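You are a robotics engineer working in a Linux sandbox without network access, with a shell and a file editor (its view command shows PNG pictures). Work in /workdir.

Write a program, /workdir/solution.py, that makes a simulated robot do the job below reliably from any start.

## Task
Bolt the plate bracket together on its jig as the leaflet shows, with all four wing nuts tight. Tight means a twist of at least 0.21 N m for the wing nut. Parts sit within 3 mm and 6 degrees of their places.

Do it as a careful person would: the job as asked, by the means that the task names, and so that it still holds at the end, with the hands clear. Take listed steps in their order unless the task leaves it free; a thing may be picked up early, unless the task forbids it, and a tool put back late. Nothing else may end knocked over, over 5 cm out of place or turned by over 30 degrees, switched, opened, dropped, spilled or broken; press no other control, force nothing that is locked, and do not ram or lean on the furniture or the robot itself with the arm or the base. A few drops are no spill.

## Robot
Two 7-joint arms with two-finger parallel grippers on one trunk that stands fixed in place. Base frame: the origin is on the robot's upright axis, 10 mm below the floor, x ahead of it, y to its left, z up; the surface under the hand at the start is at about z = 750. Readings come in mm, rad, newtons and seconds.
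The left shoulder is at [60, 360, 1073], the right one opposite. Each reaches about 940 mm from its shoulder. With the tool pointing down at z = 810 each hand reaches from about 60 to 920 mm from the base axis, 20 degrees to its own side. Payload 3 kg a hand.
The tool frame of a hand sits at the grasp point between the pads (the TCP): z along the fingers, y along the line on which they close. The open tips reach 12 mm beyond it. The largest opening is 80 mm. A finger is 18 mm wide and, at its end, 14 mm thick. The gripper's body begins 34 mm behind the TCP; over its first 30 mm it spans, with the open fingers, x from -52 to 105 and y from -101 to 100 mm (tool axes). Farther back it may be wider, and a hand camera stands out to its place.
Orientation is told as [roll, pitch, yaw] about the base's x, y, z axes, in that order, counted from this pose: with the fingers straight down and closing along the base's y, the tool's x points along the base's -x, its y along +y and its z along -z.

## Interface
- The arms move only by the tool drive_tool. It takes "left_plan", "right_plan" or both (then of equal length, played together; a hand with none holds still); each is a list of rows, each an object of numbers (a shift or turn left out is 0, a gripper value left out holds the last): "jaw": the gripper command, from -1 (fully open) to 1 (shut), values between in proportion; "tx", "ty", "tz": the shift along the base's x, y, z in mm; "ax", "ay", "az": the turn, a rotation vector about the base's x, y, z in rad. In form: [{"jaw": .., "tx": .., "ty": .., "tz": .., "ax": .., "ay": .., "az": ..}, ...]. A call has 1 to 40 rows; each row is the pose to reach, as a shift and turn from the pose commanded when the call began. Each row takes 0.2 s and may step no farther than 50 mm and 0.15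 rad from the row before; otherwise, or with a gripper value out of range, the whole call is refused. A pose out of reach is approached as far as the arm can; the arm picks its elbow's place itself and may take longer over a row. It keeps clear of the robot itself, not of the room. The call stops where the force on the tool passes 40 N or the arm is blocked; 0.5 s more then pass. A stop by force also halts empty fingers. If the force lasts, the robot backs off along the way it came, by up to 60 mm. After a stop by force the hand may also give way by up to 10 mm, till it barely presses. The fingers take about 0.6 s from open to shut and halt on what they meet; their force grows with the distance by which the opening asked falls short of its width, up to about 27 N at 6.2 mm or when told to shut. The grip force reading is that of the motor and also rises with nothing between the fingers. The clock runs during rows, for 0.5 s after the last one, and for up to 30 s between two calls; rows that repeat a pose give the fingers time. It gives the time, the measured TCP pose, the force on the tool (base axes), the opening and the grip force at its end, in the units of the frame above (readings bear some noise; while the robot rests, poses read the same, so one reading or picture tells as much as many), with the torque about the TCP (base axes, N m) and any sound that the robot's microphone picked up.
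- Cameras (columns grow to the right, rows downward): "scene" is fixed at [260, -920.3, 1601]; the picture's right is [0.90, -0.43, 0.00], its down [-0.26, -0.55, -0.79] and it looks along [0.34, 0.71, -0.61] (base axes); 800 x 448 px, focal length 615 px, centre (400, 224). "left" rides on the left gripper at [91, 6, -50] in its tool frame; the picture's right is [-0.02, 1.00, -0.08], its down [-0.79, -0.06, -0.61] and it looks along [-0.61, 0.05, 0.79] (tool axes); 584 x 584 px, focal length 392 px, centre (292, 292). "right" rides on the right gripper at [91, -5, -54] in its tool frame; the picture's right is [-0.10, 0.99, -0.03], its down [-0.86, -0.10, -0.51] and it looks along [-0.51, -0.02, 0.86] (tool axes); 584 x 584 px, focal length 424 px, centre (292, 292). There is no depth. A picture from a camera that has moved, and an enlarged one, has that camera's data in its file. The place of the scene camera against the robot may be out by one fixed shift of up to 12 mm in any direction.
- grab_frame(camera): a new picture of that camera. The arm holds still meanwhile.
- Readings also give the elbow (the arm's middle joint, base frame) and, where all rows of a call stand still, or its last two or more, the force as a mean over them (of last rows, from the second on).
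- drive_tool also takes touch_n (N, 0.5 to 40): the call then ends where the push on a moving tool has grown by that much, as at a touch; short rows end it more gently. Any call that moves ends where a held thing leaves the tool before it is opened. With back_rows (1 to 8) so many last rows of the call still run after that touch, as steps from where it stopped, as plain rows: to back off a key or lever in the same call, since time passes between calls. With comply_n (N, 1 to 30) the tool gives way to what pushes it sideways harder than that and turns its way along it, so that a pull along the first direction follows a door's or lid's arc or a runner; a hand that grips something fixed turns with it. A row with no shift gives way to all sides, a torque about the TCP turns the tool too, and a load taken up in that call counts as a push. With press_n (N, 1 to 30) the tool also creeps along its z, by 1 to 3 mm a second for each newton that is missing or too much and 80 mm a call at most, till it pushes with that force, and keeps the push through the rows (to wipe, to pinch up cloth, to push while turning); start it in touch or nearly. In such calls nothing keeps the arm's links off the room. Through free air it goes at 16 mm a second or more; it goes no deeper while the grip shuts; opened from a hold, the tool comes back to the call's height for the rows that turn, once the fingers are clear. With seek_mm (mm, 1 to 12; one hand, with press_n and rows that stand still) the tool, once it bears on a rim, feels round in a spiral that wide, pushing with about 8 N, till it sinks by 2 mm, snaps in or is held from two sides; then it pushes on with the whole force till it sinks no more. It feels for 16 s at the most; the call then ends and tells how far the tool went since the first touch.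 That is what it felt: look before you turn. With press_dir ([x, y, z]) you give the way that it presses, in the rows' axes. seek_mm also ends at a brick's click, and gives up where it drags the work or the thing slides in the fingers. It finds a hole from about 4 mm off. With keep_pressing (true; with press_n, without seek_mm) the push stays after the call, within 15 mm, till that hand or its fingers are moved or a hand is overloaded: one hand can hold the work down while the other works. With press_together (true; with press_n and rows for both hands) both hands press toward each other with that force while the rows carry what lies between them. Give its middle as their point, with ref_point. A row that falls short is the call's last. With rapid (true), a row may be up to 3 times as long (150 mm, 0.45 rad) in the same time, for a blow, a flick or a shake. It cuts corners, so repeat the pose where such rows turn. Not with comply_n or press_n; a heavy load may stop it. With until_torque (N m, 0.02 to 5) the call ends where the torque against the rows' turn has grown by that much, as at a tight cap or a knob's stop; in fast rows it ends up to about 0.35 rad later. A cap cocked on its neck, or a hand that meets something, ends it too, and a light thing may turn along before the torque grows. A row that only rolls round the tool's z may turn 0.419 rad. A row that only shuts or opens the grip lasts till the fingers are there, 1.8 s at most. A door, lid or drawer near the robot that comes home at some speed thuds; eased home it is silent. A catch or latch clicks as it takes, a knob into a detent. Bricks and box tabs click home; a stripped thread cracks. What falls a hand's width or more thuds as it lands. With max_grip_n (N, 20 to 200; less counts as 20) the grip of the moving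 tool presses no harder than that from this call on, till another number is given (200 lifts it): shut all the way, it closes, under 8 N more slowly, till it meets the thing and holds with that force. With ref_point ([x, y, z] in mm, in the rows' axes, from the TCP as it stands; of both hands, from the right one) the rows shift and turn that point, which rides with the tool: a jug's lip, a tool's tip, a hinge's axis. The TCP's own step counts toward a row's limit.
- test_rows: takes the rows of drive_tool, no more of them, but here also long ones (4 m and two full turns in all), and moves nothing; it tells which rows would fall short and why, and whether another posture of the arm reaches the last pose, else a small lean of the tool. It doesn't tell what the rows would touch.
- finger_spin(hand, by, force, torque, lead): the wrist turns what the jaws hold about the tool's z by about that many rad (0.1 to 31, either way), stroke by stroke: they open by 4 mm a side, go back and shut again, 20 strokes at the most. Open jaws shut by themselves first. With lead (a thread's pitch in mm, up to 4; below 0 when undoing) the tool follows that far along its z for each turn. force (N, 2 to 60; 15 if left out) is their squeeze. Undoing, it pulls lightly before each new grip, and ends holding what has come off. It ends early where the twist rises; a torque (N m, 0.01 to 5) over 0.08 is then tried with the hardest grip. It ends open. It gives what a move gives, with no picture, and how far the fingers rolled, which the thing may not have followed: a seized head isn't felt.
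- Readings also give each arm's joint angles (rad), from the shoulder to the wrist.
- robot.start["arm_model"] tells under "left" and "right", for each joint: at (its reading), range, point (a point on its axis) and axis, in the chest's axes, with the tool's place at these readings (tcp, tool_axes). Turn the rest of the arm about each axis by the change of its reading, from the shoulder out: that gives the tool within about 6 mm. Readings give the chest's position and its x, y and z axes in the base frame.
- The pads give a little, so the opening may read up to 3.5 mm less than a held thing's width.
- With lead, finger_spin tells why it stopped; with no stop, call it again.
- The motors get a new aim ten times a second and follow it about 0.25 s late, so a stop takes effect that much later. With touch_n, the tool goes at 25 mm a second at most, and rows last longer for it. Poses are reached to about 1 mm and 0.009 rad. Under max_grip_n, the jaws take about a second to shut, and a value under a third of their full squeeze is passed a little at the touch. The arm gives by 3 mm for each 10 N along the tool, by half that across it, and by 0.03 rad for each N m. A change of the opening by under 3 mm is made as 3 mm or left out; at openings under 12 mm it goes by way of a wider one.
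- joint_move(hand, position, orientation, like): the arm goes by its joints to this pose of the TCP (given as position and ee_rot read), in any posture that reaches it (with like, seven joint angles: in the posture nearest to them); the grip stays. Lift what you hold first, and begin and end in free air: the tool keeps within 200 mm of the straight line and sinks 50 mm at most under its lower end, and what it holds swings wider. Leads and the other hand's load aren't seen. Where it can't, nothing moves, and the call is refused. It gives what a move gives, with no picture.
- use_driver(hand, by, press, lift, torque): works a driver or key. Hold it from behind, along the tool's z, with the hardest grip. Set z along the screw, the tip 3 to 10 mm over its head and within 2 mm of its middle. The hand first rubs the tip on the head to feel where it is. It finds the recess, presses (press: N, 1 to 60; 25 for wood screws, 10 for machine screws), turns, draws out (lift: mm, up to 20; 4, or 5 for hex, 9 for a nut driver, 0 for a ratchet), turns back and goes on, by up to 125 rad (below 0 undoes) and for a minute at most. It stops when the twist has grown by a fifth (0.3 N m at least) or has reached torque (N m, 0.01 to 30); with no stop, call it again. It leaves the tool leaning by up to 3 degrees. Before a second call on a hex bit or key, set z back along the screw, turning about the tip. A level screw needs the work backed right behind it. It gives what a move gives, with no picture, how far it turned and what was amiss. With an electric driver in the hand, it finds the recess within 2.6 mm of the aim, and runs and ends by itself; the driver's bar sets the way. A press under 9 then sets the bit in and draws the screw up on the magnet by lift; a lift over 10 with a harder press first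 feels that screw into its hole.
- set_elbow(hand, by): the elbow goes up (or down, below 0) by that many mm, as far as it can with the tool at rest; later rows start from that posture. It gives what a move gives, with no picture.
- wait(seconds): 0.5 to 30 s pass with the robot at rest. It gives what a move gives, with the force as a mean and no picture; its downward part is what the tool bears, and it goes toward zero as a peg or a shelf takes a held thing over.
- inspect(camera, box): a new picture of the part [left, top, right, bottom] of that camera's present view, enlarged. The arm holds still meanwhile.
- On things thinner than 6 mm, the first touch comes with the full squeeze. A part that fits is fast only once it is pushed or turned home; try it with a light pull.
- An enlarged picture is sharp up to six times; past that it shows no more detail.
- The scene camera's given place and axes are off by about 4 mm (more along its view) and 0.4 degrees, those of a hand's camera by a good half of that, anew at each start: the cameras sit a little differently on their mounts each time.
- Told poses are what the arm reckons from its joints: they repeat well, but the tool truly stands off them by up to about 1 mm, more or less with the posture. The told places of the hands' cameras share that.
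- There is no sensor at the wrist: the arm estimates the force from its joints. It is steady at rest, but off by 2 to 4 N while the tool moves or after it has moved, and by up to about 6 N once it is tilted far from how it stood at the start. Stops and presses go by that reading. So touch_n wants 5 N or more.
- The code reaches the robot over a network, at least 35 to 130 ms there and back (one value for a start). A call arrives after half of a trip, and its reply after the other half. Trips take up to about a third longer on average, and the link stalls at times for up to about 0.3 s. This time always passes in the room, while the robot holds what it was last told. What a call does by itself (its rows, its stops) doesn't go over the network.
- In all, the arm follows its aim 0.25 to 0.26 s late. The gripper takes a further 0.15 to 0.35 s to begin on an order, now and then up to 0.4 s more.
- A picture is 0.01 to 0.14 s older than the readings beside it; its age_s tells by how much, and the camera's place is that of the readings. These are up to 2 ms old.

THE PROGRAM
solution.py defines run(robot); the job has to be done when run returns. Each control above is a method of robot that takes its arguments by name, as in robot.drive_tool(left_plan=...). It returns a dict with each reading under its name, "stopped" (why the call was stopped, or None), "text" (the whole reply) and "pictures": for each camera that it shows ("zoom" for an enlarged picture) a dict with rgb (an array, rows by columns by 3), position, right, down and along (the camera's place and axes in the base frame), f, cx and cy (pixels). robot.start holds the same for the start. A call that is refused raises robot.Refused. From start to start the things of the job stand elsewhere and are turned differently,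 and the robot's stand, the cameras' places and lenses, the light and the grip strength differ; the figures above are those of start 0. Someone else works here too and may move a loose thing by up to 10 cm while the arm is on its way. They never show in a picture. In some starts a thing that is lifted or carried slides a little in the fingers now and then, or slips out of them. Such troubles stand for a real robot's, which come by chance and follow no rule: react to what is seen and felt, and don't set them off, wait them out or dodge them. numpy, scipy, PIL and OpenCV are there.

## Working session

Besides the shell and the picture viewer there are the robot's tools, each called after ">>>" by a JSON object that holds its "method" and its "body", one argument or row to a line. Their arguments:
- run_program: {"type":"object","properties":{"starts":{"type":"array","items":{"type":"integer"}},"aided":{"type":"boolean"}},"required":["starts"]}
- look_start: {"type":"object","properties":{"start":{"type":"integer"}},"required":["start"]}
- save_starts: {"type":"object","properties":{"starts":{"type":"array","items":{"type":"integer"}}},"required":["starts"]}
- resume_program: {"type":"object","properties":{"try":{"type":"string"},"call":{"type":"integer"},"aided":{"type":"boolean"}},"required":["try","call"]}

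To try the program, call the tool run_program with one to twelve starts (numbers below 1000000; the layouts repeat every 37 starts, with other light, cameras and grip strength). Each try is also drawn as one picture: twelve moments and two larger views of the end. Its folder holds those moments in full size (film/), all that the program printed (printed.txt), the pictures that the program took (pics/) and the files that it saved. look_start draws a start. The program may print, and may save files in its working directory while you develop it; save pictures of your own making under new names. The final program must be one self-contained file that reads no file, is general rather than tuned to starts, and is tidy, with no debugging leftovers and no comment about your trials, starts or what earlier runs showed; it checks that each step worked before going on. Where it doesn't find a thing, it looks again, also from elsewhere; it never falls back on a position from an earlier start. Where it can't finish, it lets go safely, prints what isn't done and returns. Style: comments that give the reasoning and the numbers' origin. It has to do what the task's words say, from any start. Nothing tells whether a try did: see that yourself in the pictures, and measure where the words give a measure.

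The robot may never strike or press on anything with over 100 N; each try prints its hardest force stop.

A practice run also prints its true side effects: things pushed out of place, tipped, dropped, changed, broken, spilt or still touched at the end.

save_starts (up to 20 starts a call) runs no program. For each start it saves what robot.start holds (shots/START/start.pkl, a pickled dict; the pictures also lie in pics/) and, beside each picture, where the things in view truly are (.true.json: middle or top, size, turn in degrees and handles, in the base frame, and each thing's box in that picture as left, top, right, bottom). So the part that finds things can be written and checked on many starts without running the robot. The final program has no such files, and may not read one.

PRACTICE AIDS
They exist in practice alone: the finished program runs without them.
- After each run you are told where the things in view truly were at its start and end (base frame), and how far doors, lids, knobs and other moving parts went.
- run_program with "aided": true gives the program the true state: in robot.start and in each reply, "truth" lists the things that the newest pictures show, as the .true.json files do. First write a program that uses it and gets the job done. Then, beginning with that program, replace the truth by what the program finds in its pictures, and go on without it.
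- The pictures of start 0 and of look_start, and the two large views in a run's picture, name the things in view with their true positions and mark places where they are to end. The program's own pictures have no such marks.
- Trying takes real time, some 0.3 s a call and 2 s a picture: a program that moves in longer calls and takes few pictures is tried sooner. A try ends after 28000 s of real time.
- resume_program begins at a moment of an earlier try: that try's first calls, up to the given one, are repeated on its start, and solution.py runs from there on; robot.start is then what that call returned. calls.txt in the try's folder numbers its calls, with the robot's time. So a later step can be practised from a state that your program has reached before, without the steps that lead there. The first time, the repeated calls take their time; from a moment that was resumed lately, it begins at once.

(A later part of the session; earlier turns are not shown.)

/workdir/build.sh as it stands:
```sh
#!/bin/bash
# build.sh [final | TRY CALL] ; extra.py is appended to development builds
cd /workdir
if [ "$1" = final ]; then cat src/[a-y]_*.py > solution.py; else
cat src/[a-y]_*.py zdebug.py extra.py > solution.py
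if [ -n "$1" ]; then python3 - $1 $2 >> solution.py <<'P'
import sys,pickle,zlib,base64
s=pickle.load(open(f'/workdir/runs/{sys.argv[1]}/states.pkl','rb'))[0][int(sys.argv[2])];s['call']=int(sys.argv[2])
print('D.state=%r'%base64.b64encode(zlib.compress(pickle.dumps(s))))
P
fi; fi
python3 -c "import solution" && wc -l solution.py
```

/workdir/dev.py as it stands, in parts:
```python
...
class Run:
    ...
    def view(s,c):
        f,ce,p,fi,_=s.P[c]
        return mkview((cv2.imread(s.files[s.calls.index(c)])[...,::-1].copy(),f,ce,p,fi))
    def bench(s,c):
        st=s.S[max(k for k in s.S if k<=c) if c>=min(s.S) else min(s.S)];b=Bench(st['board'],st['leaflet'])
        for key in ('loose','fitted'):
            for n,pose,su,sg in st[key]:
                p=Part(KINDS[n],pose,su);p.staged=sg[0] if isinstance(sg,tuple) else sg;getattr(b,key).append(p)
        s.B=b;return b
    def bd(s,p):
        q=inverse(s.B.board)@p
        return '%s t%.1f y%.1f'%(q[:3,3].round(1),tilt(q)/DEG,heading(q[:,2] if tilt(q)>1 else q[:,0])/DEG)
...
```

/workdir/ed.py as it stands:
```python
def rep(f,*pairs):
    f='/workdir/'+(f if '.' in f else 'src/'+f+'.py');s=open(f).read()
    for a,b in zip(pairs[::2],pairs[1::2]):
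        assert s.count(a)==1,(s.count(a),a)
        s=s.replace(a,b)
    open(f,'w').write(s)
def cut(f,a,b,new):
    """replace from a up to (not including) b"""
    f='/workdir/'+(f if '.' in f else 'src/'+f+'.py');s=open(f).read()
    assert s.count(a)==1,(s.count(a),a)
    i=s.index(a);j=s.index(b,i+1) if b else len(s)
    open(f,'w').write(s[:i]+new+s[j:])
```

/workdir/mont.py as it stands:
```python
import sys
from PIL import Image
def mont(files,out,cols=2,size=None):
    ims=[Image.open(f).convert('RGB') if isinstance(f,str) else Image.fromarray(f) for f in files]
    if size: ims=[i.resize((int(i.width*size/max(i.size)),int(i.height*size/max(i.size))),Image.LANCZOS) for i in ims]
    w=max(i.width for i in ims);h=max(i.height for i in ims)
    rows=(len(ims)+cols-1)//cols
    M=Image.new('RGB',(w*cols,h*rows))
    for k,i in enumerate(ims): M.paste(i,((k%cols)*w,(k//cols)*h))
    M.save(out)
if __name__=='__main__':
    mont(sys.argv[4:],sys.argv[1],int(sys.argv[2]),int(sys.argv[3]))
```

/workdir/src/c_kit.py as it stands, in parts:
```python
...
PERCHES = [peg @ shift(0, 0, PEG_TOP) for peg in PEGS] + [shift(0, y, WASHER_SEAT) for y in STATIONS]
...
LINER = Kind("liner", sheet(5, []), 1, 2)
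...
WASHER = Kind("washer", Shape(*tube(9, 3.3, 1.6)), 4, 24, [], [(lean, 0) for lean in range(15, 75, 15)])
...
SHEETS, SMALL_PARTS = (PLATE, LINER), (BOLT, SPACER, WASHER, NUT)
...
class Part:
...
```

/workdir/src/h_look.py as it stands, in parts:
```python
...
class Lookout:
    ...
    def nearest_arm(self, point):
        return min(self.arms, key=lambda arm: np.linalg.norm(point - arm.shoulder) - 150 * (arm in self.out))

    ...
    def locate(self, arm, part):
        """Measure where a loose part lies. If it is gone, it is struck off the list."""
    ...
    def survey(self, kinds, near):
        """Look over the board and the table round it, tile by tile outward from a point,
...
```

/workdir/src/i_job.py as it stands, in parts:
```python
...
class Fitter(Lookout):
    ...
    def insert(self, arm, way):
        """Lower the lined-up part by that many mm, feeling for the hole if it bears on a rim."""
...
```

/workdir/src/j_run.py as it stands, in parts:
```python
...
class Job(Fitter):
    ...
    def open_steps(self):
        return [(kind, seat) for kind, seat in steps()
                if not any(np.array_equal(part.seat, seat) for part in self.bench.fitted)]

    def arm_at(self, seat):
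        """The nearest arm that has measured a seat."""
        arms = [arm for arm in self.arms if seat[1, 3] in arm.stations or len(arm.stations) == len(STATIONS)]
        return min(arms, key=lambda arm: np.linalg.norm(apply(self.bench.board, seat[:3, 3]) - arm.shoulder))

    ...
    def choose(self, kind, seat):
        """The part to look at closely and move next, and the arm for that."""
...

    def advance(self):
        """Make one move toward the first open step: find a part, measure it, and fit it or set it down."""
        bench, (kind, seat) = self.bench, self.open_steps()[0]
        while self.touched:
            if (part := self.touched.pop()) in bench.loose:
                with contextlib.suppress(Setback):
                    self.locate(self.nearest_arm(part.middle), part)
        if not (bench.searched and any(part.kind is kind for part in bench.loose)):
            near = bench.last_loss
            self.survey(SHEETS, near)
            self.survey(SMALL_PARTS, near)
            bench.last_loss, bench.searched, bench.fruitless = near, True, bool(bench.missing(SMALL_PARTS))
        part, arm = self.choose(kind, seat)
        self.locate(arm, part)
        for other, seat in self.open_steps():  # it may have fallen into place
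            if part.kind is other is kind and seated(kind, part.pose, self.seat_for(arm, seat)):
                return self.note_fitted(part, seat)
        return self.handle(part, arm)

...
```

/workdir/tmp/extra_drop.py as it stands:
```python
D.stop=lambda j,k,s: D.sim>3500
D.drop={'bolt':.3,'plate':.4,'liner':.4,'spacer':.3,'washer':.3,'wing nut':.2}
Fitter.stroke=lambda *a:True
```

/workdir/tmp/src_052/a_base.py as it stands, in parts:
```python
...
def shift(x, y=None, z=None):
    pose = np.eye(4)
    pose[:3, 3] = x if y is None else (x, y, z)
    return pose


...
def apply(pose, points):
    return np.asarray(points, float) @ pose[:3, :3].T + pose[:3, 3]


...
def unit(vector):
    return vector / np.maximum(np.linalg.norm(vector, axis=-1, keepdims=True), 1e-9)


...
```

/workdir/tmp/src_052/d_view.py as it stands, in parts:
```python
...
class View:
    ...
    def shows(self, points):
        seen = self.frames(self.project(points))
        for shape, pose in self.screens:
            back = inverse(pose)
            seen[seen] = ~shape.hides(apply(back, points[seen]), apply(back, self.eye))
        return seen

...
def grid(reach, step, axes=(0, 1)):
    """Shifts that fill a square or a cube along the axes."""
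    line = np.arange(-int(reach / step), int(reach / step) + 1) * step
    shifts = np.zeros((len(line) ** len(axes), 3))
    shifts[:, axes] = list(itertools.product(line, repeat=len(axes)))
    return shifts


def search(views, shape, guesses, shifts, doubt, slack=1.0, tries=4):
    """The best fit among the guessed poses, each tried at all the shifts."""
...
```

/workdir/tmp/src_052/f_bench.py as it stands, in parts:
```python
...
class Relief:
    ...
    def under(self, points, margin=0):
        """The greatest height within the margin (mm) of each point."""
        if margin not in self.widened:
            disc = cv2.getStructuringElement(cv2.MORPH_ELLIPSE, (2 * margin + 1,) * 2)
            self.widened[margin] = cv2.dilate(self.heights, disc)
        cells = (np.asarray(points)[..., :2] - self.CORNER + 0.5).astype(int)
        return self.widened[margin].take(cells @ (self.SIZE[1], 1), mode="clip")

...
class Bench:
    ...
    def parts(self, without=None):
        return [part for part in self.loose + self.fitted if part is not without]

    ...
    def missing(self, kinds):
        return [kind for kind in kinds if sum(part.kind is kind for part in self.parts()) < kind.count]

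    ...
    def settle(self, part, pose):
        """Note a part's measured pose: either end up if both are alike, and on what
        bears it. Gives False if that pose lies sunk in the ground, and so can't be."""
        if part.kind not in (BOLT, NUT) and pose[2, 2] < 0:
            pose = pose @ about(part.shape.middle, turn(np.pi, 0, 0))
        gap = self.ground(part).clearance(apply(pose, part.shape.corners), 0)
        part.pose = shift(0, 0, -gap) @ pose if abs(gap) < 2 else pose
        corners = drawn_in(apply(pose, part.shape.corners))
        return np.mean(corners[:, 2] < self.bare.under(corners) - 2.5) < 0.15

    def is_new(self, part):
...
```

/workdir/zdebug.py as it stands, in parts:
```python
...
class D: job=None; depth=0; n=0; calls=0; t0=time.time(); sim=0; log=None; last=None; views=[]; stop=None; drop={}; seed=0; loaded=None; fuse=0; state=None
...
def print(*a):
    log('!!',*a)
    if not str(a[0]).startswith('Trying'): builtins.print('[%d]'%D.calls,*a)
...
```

>>> {"method": "resume_program", "body": {
  "try": "052_start237",
  "call": 420,
  "aided": true
}}

```text
start 237: the program ran to its end; ended at 1142 s after 104 calls; force stops 0; side effects: none; picture: runs/054_start237/film.png
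truly, at the start (base frame, mm): slim bracket plate middle [449.0, 202.0, 757.0], turned 85.0 degrees; grey felt liner middle [567.0, 395.0, 758.0], turned -179.0 degrees; slim bracket plate middle [572.0, 499.0, 757.0], turned -22.0 degrees; long bolt middle [414.0, -39.0, 761.0], turned 175.0 degrees; white spacer middle [529.0, -187.0, 749.0], turned 40.0 degrees; wide washer middle [484.0, 28.0, 752.0], turned -82.0 degrees; long bolt middle [364.0, 167.0, 761.0], turned 23.0 degrees; white spacer middle [646.0, -151.0, 749.0], turned -144.0 degrees; wide washer middle [478.0, -30.0, 752.0], turned -112.0 degrees; long bolt middle [436.0, 25.0, 761.0], turned -126.0 degrees; white spacer middle [673.0, 87.0, 749.0], turned -120.0 degrees; wide washer middle [472.0, -88.0, 752.0], turned 89.0 degrees; long bolt middle [424.0, -91.0, 761.0], turned -93.0 degrees; white spacer middle [337.0, -63.0, 749.0], turned 91.0 degrees; wide washer middle [466.0, -146.0, 752.0], turned 84.0 degrees; wing nut middle [361.0, 97.0, 748.0], turned 16.0 degrees
truly, at the end (base frame, mm): slim bracket plate middle [586.0, 188.0, 765.0], turned 84.0 degrees; grey felt liner middle [586.0, 188.0, 769.0], turned 84.0 degrees; slim bracket plate middle [586.0, 188.0, 789.0], turned -96.0 degrees; long bolt middle [589.0, 218.0, 779.0], turned 144.0 degrees; white spacer middle [594.0, 277.0, 779.0], turned 82.0 degrees; wide washer middle [484.0, 28.0, 752.0], turned -82.0 degrees; long bolt middle [577.0, 99.0, 779.0], turned 23.0 degrees; white spacer middle [583.0, 158.0, 779.0], turned -125.0 degrees; wide washer middle [478.0, -30.0, 752.0], turned -112.0 degrees; long bolt middle [583.0, 159.0, 779.0], turned -157.0 degrees; white spacer middle [577.0, 98.0, 779.0], turned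 -125.0 degrees; wide washer middle [472.0, -88.0, 752.0], turned 89.0 degrees; long bolt middle [594.0, 278.0, 779.0], turned -96.0 degrees; white spacer middle [589.0, 217.0, 779.0], turned 129.0 degrees; wide washer middle [466.0, -146.0, 752.0], turned 84.0 degrees; wing nut middle [363.0, 98.0, 747.0], turned 16.0 degrees
[524] fitted 11 real 699 MB 365
```

```bash
cd /workdir && W=130 ./lg 054 237 420 800 | grep -v -e survey -e choose -e see_jig -e check_stack | head -50; cat > tmp/t.py <<'E'
import sys; sys.path.insert(0,'/workdir')
from dev import *
for n,cs in (('052_start236',range(733,795)),):
  R=Run(n);b=R.bench(cs[0])
  for c in cs:
    if c not in R.P: continue
    v=R.view(c);o=[]
    for perch in PERCHES[4:]:
        guess=b.board@perch
        o.append('%.2f'%search([v], WASHER.shape, [guess], grid(4, 1), (3, 3, 0.5, 0.01, 0.01, 0.01))[1] if v.shows(apply(guess, WASHER.shape.corners)).all() else '-')
    if set(o)!={'-'}: print(c,o)
R=Run('052_start237')
for c in (309,312,314,401,403,409,411,414,416):
    if c not in R.P: continue
    b=R.bench(c);v=R.view(c)
    print(237,c,['%.2f'%search([v], WASHER.shape, [b.board@p], grid(4, 1), (3, 3, 0.5, 0.01, 0.01, 0.01))[1] for p in PERCHES[4:]])
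E
python3 tmp/t.py
```

```text
427 move -> shift plate at [-44.5 33.7 16.88] t36.5 y179.9 cost 9.8 grip 5.5 L [-26.4 122.1 34.21] lean25 roll-90
432 measure -> left [-44.3 33.6 15.77] t36.2 y179.9 [0.59]
432 move -> shift plate at [-44.3 33.6 16.72] t36.2 y179.9 cost 9.9 grip 5.6 L [-26.1 122.0 34.02] lean25 roll-89
436 lower -> 0.2 L [-26.1 122.0 34.02] lean25 roll-89
439 pick -> w 2.2 hold [-84.9 2.2 36.05]
440 check_hold -> [3.5 -0.0 -16.54] [0.3 -8.0 -0.21] [0.81]
442 check_hold -> [-0.0 -0.3 -0.03] [0.1 0.3 -0.11] [0.86]
444 lower -> 1.6 L [-121.0 323.0 53.65] lean36 roll-28
446 move -> shift plate at [-39.8 309.6 39.48] t53.4 y-87.9 cost 21.2 grip 0.0 L [-40.2 322.4 61.51] lean18 roll-25
450 measure -> left None [0.08]
450 !! Trying again: no plate is where one was seen.
455 identify_sheet -> plate [-38.3 261.8 8.21] t15.9 y94.4 0.75
459 measure -> left [-37.5 261.5 7.31] t15.0 y94.6 [0.86]
459 move -> shift plate at [-37.5 261.5 7.54] t15.0 y94.6 cost 5.8 grip 2.2 L [-58.9 259.4 12.93] lean13 roll-12
463 measure -> left [-37.4 261.3 7.13] t14.9 y94.6 [0.8]
463 move -> fit plate at [-37.4 261.3 7.5 ] t14.9 y94.6 cost 2.4 grip 2.1 L [-36.9 261.0 12.93] lean13 roll-11
471 lower -> 1.1 L [-36.9 261.0 12.93] lean13 roll-11
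474 pick -> w 53.6 hold [1.8 0.3 6.31]
475 . {} F [-0.2, 0.5, 0.6] T [0.04, 0.11, 0.07] w 27.2 at [-18.4 135.6 107.59] ['stopped in row 8 (left hand): the held thing lef
475 !! Trying again: the left arm was stopped on its way: stopped in row 8 (left hand): the held thing left the tool
480 identify_sheet -> plate [-38.6 140.0 5.41] t12.5 y88.8 0.82
484 measure -> left [-38.2 140.1 6.01] t11.9 y88.8 [0.75]
484 move -> shift plate at [-38.2 140.1 6.34] t11.9 y88.8 cost 4.7 grip 1.2 L [-60.2 140.9 11.22] lean0 roll-4
488 measure -> left [-38.2 140.1 5.8 ] t11.5 y88.8 [0.76]
488 move -> shift plate at [-38.2 140.1 6.01] t11.5 y88.8 cost 4.2 grip 0.9 L [-60.2 140.9 11.22] lean0 roll-4
492 lower -> 1.2 L [-60.2 140.9 11.22] lean0 roll-4
495 pick -> w 54.0 hold [-21.8 -0.2 6.47]
496 check_hold -> [0.4 0.0 -0.53] [-0.1 0.2 -0.01] [0.8]
498 check_hold -> [-0. -0.2 -0.06] [0.1 -0.0 -0.02] [0.79]
500 lower -> -0.1 L [-61.4 199.3 21.31] lean11 roll-10
502 move -> fit plate at [-39.9 200.0 15.3 ] t0.2 y90.0 cost 0.0 grip 0.0 L [-39.9 200.0 21.77] lean0 roll-9
506 measure -> left [-39.8 200.2 14.2 ] t0.3 y90.0 [0.52]
506 move -> fit plate at [-39.8 200.2 14.2 ] t0.3 y90.0 cost 0.0 grip 0.0 L [-39.8 200.2 20.59] lean0 roll-9
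514 lower -> -0.1 L [-39.8 200.2 20.59] lean0 roll-9
517 pick -> w 54.8 hold [-0.1 -0.0 6.27]
519 check_hold -> [0.3 0.0 -0.43] [-0.1 0.3 0. ] [0.75]
520 line_up -> part at [-0.0 0.2 59.29] t0.2 y-0.3 [0.75]
521 lower -> 0.9 L [0.2 -0.2 51.53] lean0 roll-78
524 note_fitted -> plate 11 real 699
524 fit -> ['[0.2 0.0 46.46] t0.2 y-0.2'] [0.84]
524 !! fitted 11 real 699 MB 365
733 ['0.50', '0.04', '0.08', '0.13']
735 ['0.17', '0.08', '0.14', '-']
736 ['-', '-', '0.13', '-']
745 ['-', '-', '0.10', '0.11']
751 ['-', '-', '-', '0.17']
237 401 ['0.93', '0.94', '0.91', '0.86']
237 403 ['0.93', '1.00', '0.92', '0.93']
237 409 ['0.00', '0.00', '0.97', '0.95']
237 411 ['0.90', '0.00', '0.00', '0.00']
237 414 ['0.94', '0.94', '0.92', '0.88']
237 416 ['0.92', '0.92', '0.93', '0.89']
```

```bash
cd /workdir && cp tmp/src_052/c_kit.py tmp/src_052/h_look.py src/ && cat > tmp/e.py <<'E'
import sys; sys.path.insert(0,'/workdir')
from ed import *
cut('j_run','''    def advance(self):''','''        part, arm = self.choose(kind, seat)''','''    def look_for(self, kind):
        """Search for all missing parts. One of the wanted kind may also have fallen into
        place, where a survey takes its edges for those of the parts under it."""
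        bench, near = self.bench, self.bench.last_loss
        self.survey(SHEETS, near)
        self.survey(SMALL_PARTS, near)
        for other, seat in self.open_steps():
            if other is kind and bench.missing([kind]):
                bench.loose.append(Part(kind, bench.board @ seat, 0))
                with contextlib.suppress(Setback):
                    self.locate(self.arm_at(seat), bench.loose[-1])
        bench.last_loss, bench.searched, bench.fruitless = near, True, bool(bench.missing(SMALL_PARTS))

    def advance(self):
        """Make one move toward the first open step: find a part, measure it, and fit it or set it down."""
        bench, (kind, seat) = self.bench, self.open_steps()[0]
        while self.touched:
            if (part := self.touched.pop()) in bench.loose:
                with contextlib.suppress(Setback):
                    self.locate(self.nearest_arm(part.middle), part)
        if not (bench.searched and any(part.kind is kind for part in bench.loose)):
            self.look_for(kind)
''')
rep('f_bench','''        bears it. Gives False if that pose lies sunk in the ground, and so can't be."""''','''        bears it. Gives False if that pose lies sunk in the ground or in a fitted sheet, and so can't be."""''',
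'''        return np.mean(corners[:, 2] < self.bare.under(corners) - 2.5) < 0.15
''','''        return np.mean(corners[:, 2] < self.bare.under(corners) - 2.5) < 0.15 and all(
            np.linalg.norm(other.middle - apply(pose, part.shape.middle)) > 2.4  # on one another they are 4 mm apart
            for other in self.fitted if other.kind in SHEETS)
''')
E
python3 tmp/e.py; cat > tmp/t.py <<'E'
import sys; sys.path.insert(0,'/workdir')
from dev import *
R=Run('049_start195');b=R.bench(349);doubt=np.array((3, 3, 3, 0.03, 0.03, 0.03))
V=[R.view(347),R.view(349)];g=b.board@shift(0,0,24.6)
p,s=search(V[:1],LINER.shape,[g],grid(8,.8),doubt*(1,1,.3,1,1,1));print(s,R.bd(p))
p,s=search(V,LINER.shape,[p],np.outer(np.arange(-25, 25, 0.5), unit(V[0].eye - p[:3,3])),doubt);print(s,R.bd(p),b.settle(Part(LINER,g,0),p),R.bd(b.fitted[-1].pose))
E
python3 tmp/t.py; grep -h -B2 "note_fitted -> \(liner\|plate\)" runs/04[14]*/log.txt runs/052*/log.txt | grep measure | cut -c1-120; grep -h -A1 "note_fitted -> liner" runs/04[14]*/log.txt runs/052*/log.txt | grep " fit ->" | cut -c22-70 | tr '\n' ' '
```

```text
0.12154799904054432 [ 8.6 -7.4 24.7] t0.9 y0.1
0.07630677419863538 [ 21.6 -12.    3. ] t1.7 y0.4 False [-0.3 -0.2 22.6] t0.3 y0.1
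 249  457.6  measure -> left [-0.5   0.45 25.72] t0.4 y-0.4 [0.58] (3.1s)
 314  557.8  measure -> left [-0.64 -0.94 25.79] t0.2 y0.1 [0.89] (0.6s)
 243  473.4  measure -> left [-0.3  -0.22 22.58] t0.3 y0.1 [0.76] (0.6s)
 445  928.3  measure -> left [ 0.75 -0.48 46.32] t0.0 y0.2 [0.75] (1.0s)
'[ 1.27 -0.63 26.01] t0.4 y-0.1'] [0.92] (0.1s) '[ 1.8   0.22 25.27] t0.4 y-0.3'] [0.9] (0.1s) '[-0.39 -0.14 25.44] t0.4 y-0.1'] [0.85] (0.1s) '[ 1.11  0.31 25.16] t0.1 y-0.2'] [0.88] (0.1s) '[-1.28 -0.06 24.93] t0.4 y-0.1'] [0.85] (0.1s) '[-0.38 -0.79 24.5 ] t0.2 y0.0'] [0.88] (0.3s) '[-0.28 -0.98 23.94] t0.2 y-0.3'] [0.81] (0.1s) '[ 0.75  0.05 25.19] t0.1 y0.0'] [0.58] (0.1s) '[ 0.18 -0.71 24.98] t0.2 y0.6'] [0.86] (0.3s) '[-0.32 -0.32 25.02] t0.1 y-0.3'] [0.88] (0.1s) '[ 1.06  1.56 25.02] t0.3 y-0.2'] [0.86] (0.1s) '[ 0.08  0.66 25.19] t0.1 y-0.1'] [0.85] (0.1s) '[-0.19 -0.27 25.17] t0.3 y-0.2'] [0.87] (0.1s) '[-0.52 -0.26 24.96] t0.2 y-0.0'] [0.76] (0.1s) '[-0.07  0.57 24.79] t0.0 y-0.2'] [0.89] (0.1s) '[ 0.75 -1.08 25.22] t0.3 y0.0'] [0.58] (0.2s) '[ 0.39 -0.05 25.43] t0.1 y0.1'] [0.77] (0.2s) '[ 1.86 -0.25 26.06] t0.4 y0.2'] [0.85] (0.1s) '[ 0.78  0.48 25.23] t0.2 y-0.1'] [0.79] (0.1s) '[ 0.09 -0.25 25.24] t0.2 y0.5'] [0.88] (0.2s) '[ 0.85 -0.2  25.18] t0.1 y0.4'] [0.72] (0.2s) '[ 0.41  0.32 25.93] t0.4 y-0.3'] [0.68] (0.2s) '[-0.27  0.52 24.85] t0.1 y-0.0'] [0.83] (0.4s) '[ 0.75  0.31 23.86] t0.1 y0.2'] [0.89] (0.2s) 
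```

```bash
cd /workdir && cat > extra.py <<'E'
D.stop=lambda j,k,s: s[1,3]>-60
_rs=restore
def restore(j,s): _rs(j,s);j.bench.searched=False
Lookout.survey=lambda *a:None
E
./build.sh 052_start236 795
```

```text
2332 solution.py
```

>>> {"method": "resume_program", "body": {
  "try": "052_start236",
  "call": 795,
  "aided": true
}}

```text
start 236: the program ran to its end; ended at 2035 s after 49 calls; force stops 0; side effects: none; picture: runs/055_start236/film.png
truly, at the start (base frame, mm): slim bracket plate middle [524.0, 26.0, 759.0], turned -96.0 degrees; grey felt liner middle [639.0, 216.0, 760.0], turned 164.0 degrees; slim bracket plate middle [658.0, 319.0, 759.0], turned -28.0 degrees; long bolt middle [583.0, -123.0, 763.0], turned -116.0 degrees; white spacer middle [724.0, -216.0, 751.0], turned 5.0 degrees; wide washer middle [554.0, -148.0, 754.0], turned -68.0 degrees; long bolt middle [749.0, 11.0, 763.0], turned -62.0 degrees; white spacer middle [583.0, 7.0, 751.0], turned -47.0 degrees; wide washer middle [546.0, -206.0, 754.0], turned 91.0 degrees; long bolt middle [437.0, -288.0, 763.0], turned 22.0 degrees; white spacer middle [501.0, -97.0, 751.0], turned 92.0 degrees; wide washer middle [540.0, -264.0, 754.0], turned -114.0 degrees; long bolt middle [692.0, -396.0, 754.0], turned 151.0 degrees; white spacer middle [748.0, -47.0, 751.0], turned 49.0 degrees; wide washer middle [533.0, -321.0, 754.0], turned -116.0 degrees; wing nut middle [537.0, 179.0, 750.0], turned -126.0 degrees
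truly, at the end (base frame, mm): slim bracket plate middle [658.0, 10.0, 791.0], turned -97.0 degrees; long bolt middle [648.0, -79.0, 781.0], turned -157.0 degrees; wide washer middle [554.0, -148.0, 754.0], turned -68.0 degrees; wide washer middle [648.0, -79.0, 793.0], turned 103.0 degrees; wide washer middle [540.0, -264.0, 754.0], turned -114.0 degrees; wide washer middle [533.0, -321.0, 754.0], turned -116.0 degrees; wing nut middle [500.0, -144.0, 749.0], turned 77.0 degrees; wing nut middle [676.0, -359.0, 749.0], turned -60.0 degrees; wing nut middle [411.0, -77.0, 741.0], turned -121.0 degrees; bracket jig middle [658.0, 10.0, 754.0], turned -97.0 degrees; bracket kit board middle [599.0, 17.0, 746.0], turned -97.0 degrees; label middle [519.0, -693.0, 809.0], turned -97.0 degrees; bracket leaflet middle [904.0, -96.0, 867.0], turned -91.0 degrees; label feeder middle [559.0, -698.0, 772.0], turned -97.0 degrees; mailer left inner wall middle [468.0, -814.0, 736.0], turned to 0.0 degrees (shut 90.0, open 0.0); mailer left wall top middle [464.0, -848.0, 736.0], turned to 0.0 degrees (shut 90.0, open 0.0)
truly, parts that move: mailer left inner wall turns from 90 (shut) to 0 (open) degrees: 0 at the start, 0 to 0 on the way, 0 at the end; mailer left wall top turns from 90 (shut) to 0 (open) degrees: 0 at the start, 0 to 0 on the way, 0 at the end
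[844] fitted 12 real 1195 MB 394
```

```bash
cd /workdir && W=130 ./lg 055 236 795 900 | grep -v -e survey -e choose -e see_jig -e check_stack | head -20; for s in 225 227 235 224 230 234 236 238 239; do echo "== $s"; grep 'Trying' runs/052_start$s/log.txt | grep -v INJECT | sed 's/ *\([0-9]*\) .*again:/\1/' | cut -c1-90; done
```

```text
806 measure -> right [-2.2 -91.3 54.46] t42.3 y33.0 [0.97]
810 measure -> right [-2.5 -91.2 54.69] t42.9 y31.5 [0.95]
810 move -> shift washer at [-2.5 -91.2 54.54] t42.9 y31.5 cost 4.5 grip 0.4 R [-3.0 -91.0 64.13] lean0 roll-41
814 lower -> 0.2 R [-3.0 -91.0 64.13] lean0 roll-41
817 pick -> w 15.6 hold [-0.4 -0.0 9.88]
819 check_hold -> [-0.1 0.0 -0.52] [-0.1 -0.4 -0.36] [0.97]
821 lower -> 0.3 R [-140.3 -61.7 21.75] lean43 roll-51
824 identify -> [-145.7 -60.1 15.6 ] washer [-145.6 -59.8 14.97] t5.0 y10.3 [1.0]
824 move -> fit washer at [-145.6 -59.8 14.78] t5.0 y10.3 cost 1.3 grip 0.4 L [-145.6 -59.9 25.21] lean0 roll71
829 measure -> left [-144.7 -59.5 13.81] t1.4 y25.5 [0.97]
829 move -> fit washer at [-144.7 -59.5 14.17] t1.4 y25.5 cost 1.5 grip 0.8 L [-144.7 -59.5 25.21] lean0 roll-19
833 lower -> 1.3 L [-144.7 -59.5 25.21] lean0 roll-19
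836 pick -> w 15.9 hold [-0.0 -0. 12.2 ]
838 check_hold -> [0.2 -0.0 0.58] [-0.1 0.6 -0.93] [0.97]
840 line_up -> part at [-0.9 -90.9 59.04] t0.3 y30.3 [0.97, 0.63]
841 lower -> 0.2 L [-0.2 -91.2 61.67] lean1 roll-19
844 note_fitted -> washer 12 real 1195
844 fit -> ['[-0.5 -90.8 48.95] t0.7 y30.3'] [0.73]
844 !! fitted 12 real 1195 MB 394
== 225
129 no bolt is where one was seen.
208 the bolt didn't go down onto its seat.
272 the bolt has slid in the fingers.
375 the bolt has slid in the fingers.
518 no spacer is where one was seen.
899 no wing nut is where one was seen.
== 227
104 no bolt is where one was seen.
346 no bolt is where one was seen.
511 no bolt is where one was seen.
892 the washer didn't go down onto its seat.
== 235
712 the wing nut isn't where it was let go.
== 224
212 no bolt is where one was seen.
508 the left arm was stopped on its way up: stopped in row 4 (left hand): the held thing l
563 the fingers didn't take the spacer as planned.
== 230
165 no bolt is where one was seen.
== 234
125 the left arm was stopped on its way up: stopped in row 5 (left hand): the held thing l
151 no bolt is where one was seen.
175 the left arm was stopped on its way down: stopped in row 3 (left hand): the held thing
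== 236
142 the left arm was stopped on its way: stopped in row 7 (left hand): the held thing left
154 no bolt is where one was seen.
197 no bolt is where one was seen.
412 no bolt is where one was seen.
430 no bolt is where one was seen.
447 no bolt is where one was seen.
920 no washer was found that can be taken.
987 no washer was found that can be taken.
1064 no washer was found that can be taken.
1135 no washer was found that can be taken.
1206 no washer was found that can be taken.
1273 no washer was found that can be taken.
1352 no washer was found that can be taken.
1437 no washer was found that can be taken.
1510 no washer was found that can be taken.
== 238
177 the left arm was stopped on its way up: stopped in row 3 (left hand): the held thing l
277 no spacer is where one was seen.
424 no washer is where one was seen.
== 239
```

```bash
cd /workdir && cp tmp/extra_drop.py extra.py; ./build.sh; cp -r src tmp/src_056; df -h . | tail -1
```

```text
2330 solution.py
/dev/vda        252G   13G   69G  16% /
```

>>> {"method": "run_program", "body": {
  "starts": [259,260,263,265,266,269,270,277],
  "aided": true
}}

```text
start 259: the program ran to its end; ended at 1785 s after 842 calls; force stops 0; side effects: none; picture: runs/056_start259/film.png
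truly, at the start (base frame, mm): slim bracket plate middle [661.0, 45.0, 756.0], turned 86.0 degrees; grey felt liner middle [779.0, 233.0, 757.0], turned 168.0 degrees; slim bracket plate middle [787.0, 346.0, 756.0], turned 180.0 degrees; long bolt middle [781.0, -261.0, 760.0], turned 5.0 degrees; white spacer middle [776.0, -341.0, 748.0], turned 27.0 degrees; wide washer middle [694.0, -132.0, 751.0], turned -75.0 degrees; long bolt middle [838.0, -283.0, 760.0], turned -4.0 degrees; white spacer middle [585.0, -257.0, 748.0], turned -120.0 degrees; wide washer middle [688.0, -190.0, 751.0], turned 97.0 degrees; long bolt middle [589.0, -180.0, 760.0], turned 27.0 degrees; white spacer middle [864.0, -148.0, 748.0], turned 98.0 degrees; wide washer middle [682.0, -248.0, 751.0], turned 72.0 degrees; long bolt middle [738.0, -106.0, 760.0], turned -83.0 degrees; white spacer middle [843.0, -336.0, 748.0], turned -103.0 degrees; wide washer middle [676.0, -304.0, 751.0], turned -98.0 degrees; wing nut middle [599.0, -332.0, 747.0], turned 22.0 degrees
truly, at the end (base frame, mm): slim bracket plate middle [796.0, 29.0, 764.0], turned 84.0 degrees; grey felt liner middle [796.0, 29.0, 768.0], turned 84.0 degrees; slim bracket plate middle [796.0, 29.0, 787.0], turned 84.0 degrees; wide washer middle [798.0, 58.0, 790.0], turned -81.0 degrees; long bolt middle [805.0, 118.0, 778.0], turned 76.0 degrees; wide washer middle [805.0, 119.0, 790.0], turned 94.0 degrees; white spacer middle [805.0, 119.0, 778.0], turned 130.0 degrees; wide washer middle [787.0, -61.0, 790.0], turned 100.0 degrees; long bolt middle [787.0, -61.0, 778.0], turned -36.0 degrees; wide washer middle [793.0, -1.0, 790.0], turned -151.0 degrees; wing nut middle [793.0, -1.0, 804.0], turned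 42.0 degrees; wing nut middle [787.0, -61.0, 804.0], turned -137.0 degrees; wing nut middle [799.0, 58.0, 804.0], turned -99.0 degrees; wing nut middle [805.0, 118.0, 804.0], turned -97.0 degrees; label middle [669.0, -677.0, 806.0], turned -96.0 degrees; label feeder middle [709.0, -681.0, 769.0], turned -96.0 degrees
[840] The bracket is bolted together, with all four wing nuts tight.
[842] fitted 19 real 2047 MB 450

start 260: the program ran to its end; ended at 2016 s after 982 calls; force stops 0; side effects: none; picture: runs/056_start260/film.png
truly, at the start (base frame, mm): slim bracket plate middle [587.0, 198.0, 762.0], turned -92.0 degrees; grey felt liner middle [689.0, 399.0, 763.0], turned 161.0 degrees; slim bracket plate middle [693.0, 500.0, 762.0], turned 173.0 degrees; long bolt middle [824.0, -182.0, 757.0], turned -91.0 degrees; white spacer middle [530.0, 236.0, 755.0], turned -180.0 degrees; wide washer middle [632.0, 26.0, 757.0], turned 78.0 degrees; long bolt middle [600.0, -16.0, 766.0], turned -114.0 degrees; white spacer middle [565.0, -34.0, 755.0], turned 57.0 degrees; wide washer middle [630.0, -31.0, 757.0], turned -107.0 degrees; long bolt middle [510.0, -123.0, 766.0], turned -156.0 degrees; white spacer middle [553.0, -105.0, 755.0], turned -73.0 degrees; wide washer middle [628.0, -89.0, 757.0], turned -111.0 degrees; long bolt middle [632.0, -177.0, 766.0], turned -11.0 degrees; white spacer middle [526.0, -34.0, 755.0], turned 159.0 degrees; wide washer middle [627.0, -147.0, 757.0], turned 69.0 degrees; wing nut middle [510.0, 64.0, 753.0], turned -5.0 degrees
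truly, at the end (base frame, mm): slim bracket plate middle [722.0, 195.0, 770.0], turned -92.0 degrees; grey felt liner middle [722.0, 195.0, 774.0], turned 88.0 degrees; slim bracket plate middle [722.0, 194.0, 794.0], turned 88.0 degrees; long bolt middle [725.0, 284.0, 784.0], turned -160.0 degrees; white spacer middle [719.0, 105.0, 784.0], turned -28.0 degrees; wide washer middle [725.0, 284.0, 796.0], turned 105.0 degrees; wide washer middle [719.0, 104.0, 796.0], turned -116.0 degrees; wide washer middle [721.0, 164.0, 796.0], turned -57.0 degrees; wide washer middle [723.0, 224.0, 796.0], turned 109.0 degrees; wing nut middle [719.0, 104.0, 810.0], turned -97.0 degrees; wing nut middle [725.0, 284.0, 810.0], turned -85.0 degrees; wing nut middle [721.0, 164.0, 810.0], turned -94.0 degrees; wing nut middle [723.0, 224.0, 810.0], turned -88.0 degrees; label middle [646.0, -519.0, 813.0], turned -92.0 degrees; mailer left front ear middle [518.0, -720.0, 739.0], turned to -0.0 degrees (shut 90.0, open 0.0); mailer left inner wall middle [607.0, -644.0, 739.0], turned to 0.0 degrees (shut 90.0, open 0.0)
truly, parts that move: mailer left front ear turns from 90 (shut) to 0 (open) degrees: -0 at the start, -0 to -0 on the way, -0 at the end; mailer left inner wall turns from 90 (shut) to 0 (open) degrees: 0 at the start, 0 to 0 on the way, 0 at the end
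[980] The bracket is bolted together, with all four wing nuts tight.
[982] fitted 19 real 2250 MB 446

start 263: the program ran to its end; ended at 1775 s after 901 calls; force stops 0; side effects: none; picture: runs/056_start263/film.png
truly, at the start (base frame, mm): slim bracket plate middle [602.0, 305.0, 769.0], turned 97.0 degrees; grey felt liner middle [672.0, 513.0, 770.0], turned -6.0 degrees; slim bracket plate middle [660.0, 620.0, 769.0], turned -1.0 degrees; long bolt middle [618.0, 444.0, 773.0], turned 38.0 degrees; white spacer middle [543.0, 385.0, 762.0], turned -150.0 degrees; wide washer middle [672.0, 142.0, 764.0], turned -103.0 degrees; long bolt middle [728.0, 142.0, 773.0], turned 109.0 degrees; white spacer middle [570.0, -83.0, 762.0], turned -39.0 degrees; wide washer middle [680.0, 85.0, 764.0], turned 96.0 degrees; long bolt middle [790.0, 64.0, 773.0], turned 166.0 degrees; white spacer middle [841.0, 142.0, 762.0], turned 80.0 degrees; wide washer middle [687.0, 27.0, 764.0], turned 105.0 degrees; long bolt middle [863.0, 215.0, 764.0], turned -46.0 degrees; white spacer middle [677.0, -89.0, 753.0], turned -28.0 degrees; wide washer middle [694.0, -31.0, 764.0], turned -107.0 degrees; wing nut middle [801.0, 5.0, 760.0], turned 80.0 degrees
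truly, at the end (base frame, mm): slim bracket plate middle [737.0, 322.0, 777.0], turned 97.0 degrees; grey felt liner middle [736.0, 322.0, 781.0], turned -83.0 degrees; slim bracket plate middle [736.0, 321.0, 801.0], turned -83.0 degrees; long bolt middle [747.0, 232.0, 791.0], turned 31.0 degrees; white spacer middle [740.0, 292.0, 792.0], turned -157.0 degrees; wide washer middle [747.0, 232.0, 803.0], turned -173.0 degrees; long bolt middle [740.0, 292.0, 791.0], turned 90.0 degrees; white spacer middle [747.0, 232.0, 792.0], turned -22.0 degrees; wide washer middle [733.0, 351.0, 803.0], turned 104.0 degrees; long bolt middle [732.0, 351.0, 791.0], turned 151.0 degrees; wide washer middle [740.0, 292.0, 803.0], turned 138.0 degrees; long bolt middle [725.0, 411.0, 791.0], turned -91.0 degrees; wide washer middle [725.0, 411.0, 803.0], turned -43.0 degrees; wing nut middle [732.0, 351.0, 817.0], turned -77.0 degrees; wing nut middle [747.0, 232.0, 817.0], turned 92.0 degrees; wing nut middle [725.0, 411.0, 817.0], turned -74.0 degrees
[899] The bracket is bolted together, with all four wing nuts tight.
[901] fitted 19 real 2186 MB 445

start 265: the program ran to its end; ended at 1391 s after 722 calls; force stops 0; side effects: none; picture: runs/056_start265/film.png
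truly, at the start (base frame, mm): slim bracket plate middle [548.0, 213.0, 774.0], turned 88.0 degrees; grey felt liner middle [652.0, 407.0, 775.0], turned 6.0 degrees; slim bracket plate middle [658.0, 524.0, 774.0], turned 12.0 degrees; long bolt middle [784.0, 216.0, 778.0], turned 76.0 degrees; white spacer middle [533.0, -69.0, 767.0], turned 18.0 degrees; wide washer middle [592.0, 42.0, 770.0], turned -107.0 degrees; long bolt middle [761.0, 134.0, 778.0], turned 9.0 degrees; white spacer middle [721.0, -176.0, 767.0], turned 132.0 degrees; wide washer middle [590.0, -16.0, 770.0], turned 97.0 degrees; long bolt middle [638.0, -18.0, 778.0], turned -59.0 degrees; white spacer middle [455.0, -43.0, 767.0], turned -86.0 degrees; wide washer middle [587.0, -74.0, 770.0], turned -97.0 degrees; long bolt middle [688.0, 1.0, 778.0], turned -91.0 degrees; white spacer middle [670.0, -98.0, 767.0], turned 49.0 degrees; wide washer middle [585.0, -132.0, 770.0], turned 84.0 degrees; wing nut middle [478.0, 212.0, 765.0], turned -115.0 degrees
truly, at the end (base frame, mm): slim bracket plate middle [683.0, 209.0, 782.0], turned 88.0 degrees; grey felt liner middle [684.0, 209.0, 786.0], turned -92.0 degrees; slim bracket plate middle [682.0, 209.0, 806.0], turned -92.0 degrees; long bolt middle [680.0, 118.0, 796.0], turned 21.0 degrees; wide washer middle [679.0, 118.0, 808.0], turned -92.0 degrees; long bolt middle [682.0, 178.0, 796.0], turned -39.0 degrees; wide washer middle [686.0, 298.0, 808.0], turned 132.0 degrees; long bolt middle [686.0, 298.0, 796.0], turned -101.0 degrees; wide washer middle [682.0, 178.0, 808.0], turned -77.0 degrees; long bolt middle [684.0, 238.0, 796.0], turned -159.0 degrees; wide washer middle [684.0, 238.0, 808.0], turned 118.0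 degrees; wing nut middle [684.0, 238.0, 822.0], turned -87.0 degrees; wing nut middle [682.0, 178.0, 822.0], turned -93.0 degrees; wing nut middle [686.0, 298.0, 822.0], turned 96.0 degrees; wing nut middle [680.0, 118.0, 822.0], turned -98.0 degrees; label middle [602.0, -504.0, 825.0], turned -92.0 degrees
[720] The bracket is bolted together, with all four wing nuts tight.
[722] fitted 19 real 1739 MB 451

start 266: the program ran to its end; ended at 1283 s after 655 calls; force stops 0; side effects: none; picture: runs/056_start266/film.png
truly, at the start (base frame, mm): slim bracket plate middle [662.0, 197.0, 771.0], turned 93.0 degrees; grey felt liner middle [755.0, 397.0, 772.0], turned 157.0 degrees; slim bracket plate middle [762.0, 509.0, 771.0], turned -20.0 degrees; long bolt middle [809.0, -124.0, 775.0], turned 91.0 degrees; white spacer middle [636.0, 22.0, 763.0], turned -73.0 degrees; wide washer middle [717.0, 28.0, 766.0], turned -77.0 degrees; long bolt middle [670.0, -22.0, 775.0], turned -54.0 degrees; white spacer middle [889.0, -108.0, 763.0], turned 101.0 degrees; wide washer middle [717.0, -30.0, 766.0], turned 98.0 degrees; long bolt middle [806.0, -14.0, 775.0], turned 127.0 degrees; white spacer middle [685.0, -171.0, 763.0], turned 26.0 degrees; wide washer middle [718.0, -88.0, 766.0], turned 103.0 degrees; long bolt middle [732.0, -199.0, 766.0], turned -148.0 degrees; white spacer middle [874.0, -166.0, 763.0], turned 121.0 degrees; wide washer middle [718.0, -146.0, 766.0], turned 104.0 degrees; wing nut middle [623.0, -97.0, 762.0], turned -164.0 degrees
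truly, at the end (base frame, mm): slim bracket plate middle [800.0, 200.0, 779.0], turned 91.0 degrees; grey felt liner middle [800.0, 200.0, 783.0], turned 91.0 degrees; slim bracket plate middle [800.0, 200.0, 803.0], turned -89.0 degrees; long bolt middle [800.0, 289.0, 793.0], turned 81.0 degrees; white spacer middle [801.0, 110.0, 793.0], turned -58.0 degrees; wide washer middle [800.0, 169.0, 805.0], turned -113.0 degrees; white spacer middle [799.0, 289.0, 793.0], turned 117.0 degrees; wide washer middle [801.0, 109.0, 805.0], turned 122.0 degrees; long bolt middle [801.0, 169.0, 793.0], turned 84.0 degrees; wide washer middle [799.0, 229.0, 805.0], turned 134.0 degrees; wide washer middle [800.0, 289.0, 805.0], turned 137.0 degrees; wing nut middle [801.0, 169.0, 819.0], turned -91.0 degrees; wing nut middle [800.0, 229.0, 819.0], turned -86.0 degrees; wing nut middle [801.0, 109.0, 819.0], turned -96.0 degrees; wing nut middle [800.0, 289.0, 819.0], turned -85.0 degrees; mailer left inner wall middle [539.0, -737.0, 748.0], turned to 0.0 degrees (shut 90.0, open 0.0)
truly, parts that move: mailer left inner wall turns from 90 (shut) to 0 (open) degrees: 0 at the start, 0 to 0 on the way, 0 at the end
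[653] The bracket is bolted together, with all four wing nuts tight.
[655] fitted 19 real 1593 MB 438

start 269: the program ran to its end; ended at 2582 s after 1184 calls; force stops 0; side effects: none; picture: runs/056_start269/film.png
truly, at the start (base frame, mm): slim bracket plate middle [609.0, 149.0, 772.0], turned 87.0 degrees; grey felt liner middle [710.0, 348.0, 773.0], turned 155.0 degrees; slim bracket plate middle [722.0, 453.0, 772.0], turned 167.0 degrees; long bolt middle [541.0, 79.0, 776.0], turned -51.0 degrees; white spacer middle [823.0, -151.0, 764.0], turned 63.0 degrees; wide washer middle [650.0, -24.0, 767.0], turned 69.0 degrees; long bolt middle [770.0, -63.0, 776.0], turned -179.0 degrees; white spacer middle [818.0, -203.0, 764.0], turned -117.0 degrees; wide washer middle [648.0, -81.0, 767.0], turned 104.0 degrees; long bolt middle [667.0, 32.0, 776.0], turned -121.0 degrees; white spacer middle [829.0, 154.0, 764.0], turned 4.0 degrees; wide washer middle [645.0, -139.0, 767.0], turned 99.0 degrees; long bolt middle [693.0, -61.0, 776.0], turned -32.0 degrees; white spacer middle [601.0, -238.0, 764.0], turned 82.0 degrees; wide washer middle [642.0, -197.0, 767.0], turned 90.0 degrees; wing nut middle [521.0, -120.0, 763.0], turned -12.0 degrees
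truly, at the end (base frame, mm): slim bracket plate middle [745.0, 142.0, 780.0], turned 87.0 degrees; grey felt liner middle [745.0, 143.0, 784.0], turned 87.0 degrees; slim bracket plate middle [745.0, 142.0, 804.0], turned 87.0 degrees; wide washer middle [743.0, 112.0, 806.0], turned 101.0 degrees; long bolt middle [746.0, 172.0, 794.0], turned 140.0 degrees; wide washer middle [739.0, 52.0, 806.0], turned 107.0 degrees; long bolt middle [749.0, 232.0, 794.0], turned -101.0 degrees; white spacer middle [740.0, 52.0, 794.0], turned -5.0 degrees; long bolt middle [743.0, 112.0, 794.0], turned -40.0 degrees; wide washer middle [749.0, 232.0, 806.0], turned 118.0 degrees; wing nut middle [743.0, 112.0, 820.0], turned -96.0 degrees; wing nut middle [749.0, 232.0, 820.0], turned -88.0 degrees; wing nut middle [739.0, 52.0, 820.0], turned -100.0 degrees; wing nut middle [746.0, 172.0, 820.0], turned 90.0 degrees; label middle [654.0, -569.0, 823.0], turned -93.0 degrees; mailer left inner wall middle [613.0, -693.0, 749.0], turned to 0.0 degrees (shut 90.0, open 0.0)
truly, parts that move: mailer left inner wall turns from 90 (shut) to 0 (open) degrees: 0 at the start, 0 to 0 on the way, 0 at the end
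[1181] The bracket is bolted together, with all four wing nuts tight.
[1184] fitted 19 real 2905 MB 450

start 270: the program ran to its end; ended at 3380 s after 1668 calls; force stops 0; side effects: none; picture: runs/056_start270/film.png
truly, at the start (base frame, mm): slim bracket plate middle [612.0, 149.0, 762.0], turned 93.0 degrees; grey felt liner middle [704.0, 353.0, 763.0], turned 3.0 degrees; slim bracket plate middle [698.0, 457.0, 762.0], turned 167.0 degrees; long bolt middle [765.0, -166.0, 766.0], turned -28.0 degrees; white spacer middle [531.0, -22.0, 754.0], turned -94.0 degrees; wide washer middle [668.0, -21.0, 757.0], turned 100.0 degrees; long bolt middle [847.0, 29.0, 766.0], turned -145.0 degrees; white spacer middle [522.0, -139.0, 745.0], turned 143.0 degrees; wide washer middle [669.0, -78.0, 757.0], turned 74.0 degrees; long bolt middle [563.0, -122.0, 766.0], turned 142.0 degrees; white spacer middle [847.0, 124.0, 754.0], turned -149.0 degrees; wide washer middle [671.0, -136.0, 757.0], turned 87.0 degrees; long bolt middle [651.0, -218.0, 766.0], turned -46.0 degrees; white spacer middle [837.0, -116.0, 754.0], turned 152.0 degrees; wide washer middle [672.0, -194.0, 757.0], turned -110.0 degrees; wing nut middle [836.0, 169.0, 753.0], turned -5.0 degrees
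truly, at the end (base frame, mm): slim bracket plate middle [748.0, 151.0, 770.0], turned 91.0 degrees; grey felt liner middle [704.0, 353.0, 763.0], turned 3.0 degrees; slim bracket plate middle [698.0, 457.0, 762.0], turned 167.0 degrees; white spacer middle [531.0, -22.0, 754.0], turned -94.0 degrees; wide washer middle [668.0, -21.0, 757.0], turned 100.0 degrees; long bolt middle [748.0, 182.0, 784.0], turned -87.0 degrees; white spacer middle [522.0, -139.0, 745.0], turned 143.0 degrees; wide washer middle [669.0, -78.0, 757.0], turned 74.0 degrees; long bolt middle [750.0, 62.0, 784.0], turned 152.0 degrees; white spacer middle [847.0, 124.0, 754.0], turned -149.0 degrees; wide washer middle [671.0, -136.0, 757.0], turned 87.0 degrees; long bolt middle [749.0, 121.0, 784.0], turned -89.0 degrees; white spacer middle [837.0, -116.0, 754.0], turned 152.0 degrees; wide washer middle [672.0, -194.0, 757.0], turned -110.0 degrees; wing nut middle [838.0, 169.0, 752.0], turned -5.0 degrees; wing nut middle [632.0, -26.0, 752.0], turned -85.0 degrees
[1666] Not finished: too many tries have failed. Parts still to fit: {'bolt': 4, 'plate': 2, 'liner': 1, 'spacer': 4, 'washer': 4, 'wing nut': 4}. Wing nuts tight: 0 of 4.
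[1668] fitted 0 real 2950 MB 413

start 277: the program ran to its end; ended at 2115 s after 1007 calls; force stops 0; side effects: none; picture: runs/056_start277/film.png
truly, at the start (base frame, mm): slim bracket plate middle [612.0, 158.0, 761.0], turned 85.0 degrees; grey felt liner middle [728.0, 349.0, 762.0], turned 176.0 degrees; slim bracket plate middle [730.0, 459.0, 761.0], turned -8.0 degrees; long bolt middle [531.0, 176.0, 765.0], turned 127.0 degrees; white spacer middle [542.0, -115.0, 754.0], turned -149.0 degrees; wide washer middle [646.0, -16.0, 757.0], turned 75.0 degrees; long bolt middle [747.0, -233.0, 765.0], turned 106.0 degrees; white spacer middle [524.0, 98.0, 754.0], turned -173.0 degrees; wide washer middle [641.0, -73.0, 757.0], turned -108.0 degrees; long bolt middle [514.0, -78.0, 765.0], turned 89.0 degrees; white spacer middle [576.0, -219.0, 754.0], turned -44.0 degrees; wide washer middle [634.0, -130.0, 757.0], turned -90.0 degrees; long bolt middle [559.0, -168.0, 765.0], turned -2.0 degrees; white spacer middle [798.0, -177.0, 754.0], turned -128.0 degrees; wide washer middle [630.0, -188.0, 757.0], turned 93.0 degrees; wing nut middle [833.0, 84.0, 752.0], turned 38.0 degrees
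truly, at the end (base frame, mm): slim bracket plate middle [748.0, 146.0, 769.0], turned 85.0 degrees; grey felt liner middle [748.0, 146.0, 773.0], turned 85.0 degrees; slim bracket plate middle [693.0, 398.0, 747.0], turned -5.0 degrees; long bolt middle [739.0, 56.0, 783.0], turned 86.0 degrees; white spacer middle [745.0, 116.0, 784.0], turned -120.0 degrees; wide washer middle [646.0, -16.0, 757.0], turned 75.0 degrees; white spacer middle [739.0, 56.0, 784.0], turned -171.0 degrees; wide washer middle [641.0, -73.0, 757.0], turned -108.0 degrees; long bolt middle [744.0, 116.0, 783.0], turned 85.0 degrees; white spacer middle [750.0, 176.0, 784.0], turned -5.0 degrees; wide washer middle [634.0, -130.0, 757.0], turned -90.0 degrees; white spacer middle [755.0, 235.0, 784.0], turned -80.0 degrees; wide washer middle [630.0, -189.0, 757.0], turned 93.0 degrees; wing nut middle [835.0, 86.0, 752.0], turned 38.0 degrees; wing nut middle [515.0, 26.0, 752.0], turned -81.0 degrees; wing nut middle [814.0, -134.0, 752.0], turned 176.0 degrees
[1005] Not finished: too many tries have failed. Parts still to fit: {'plate': 1, 'washer': 4, 'wing nut': 4}. Wing nuts tight: 0 of 4.
[1007] fitted 10 real 2058 MB 476
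```

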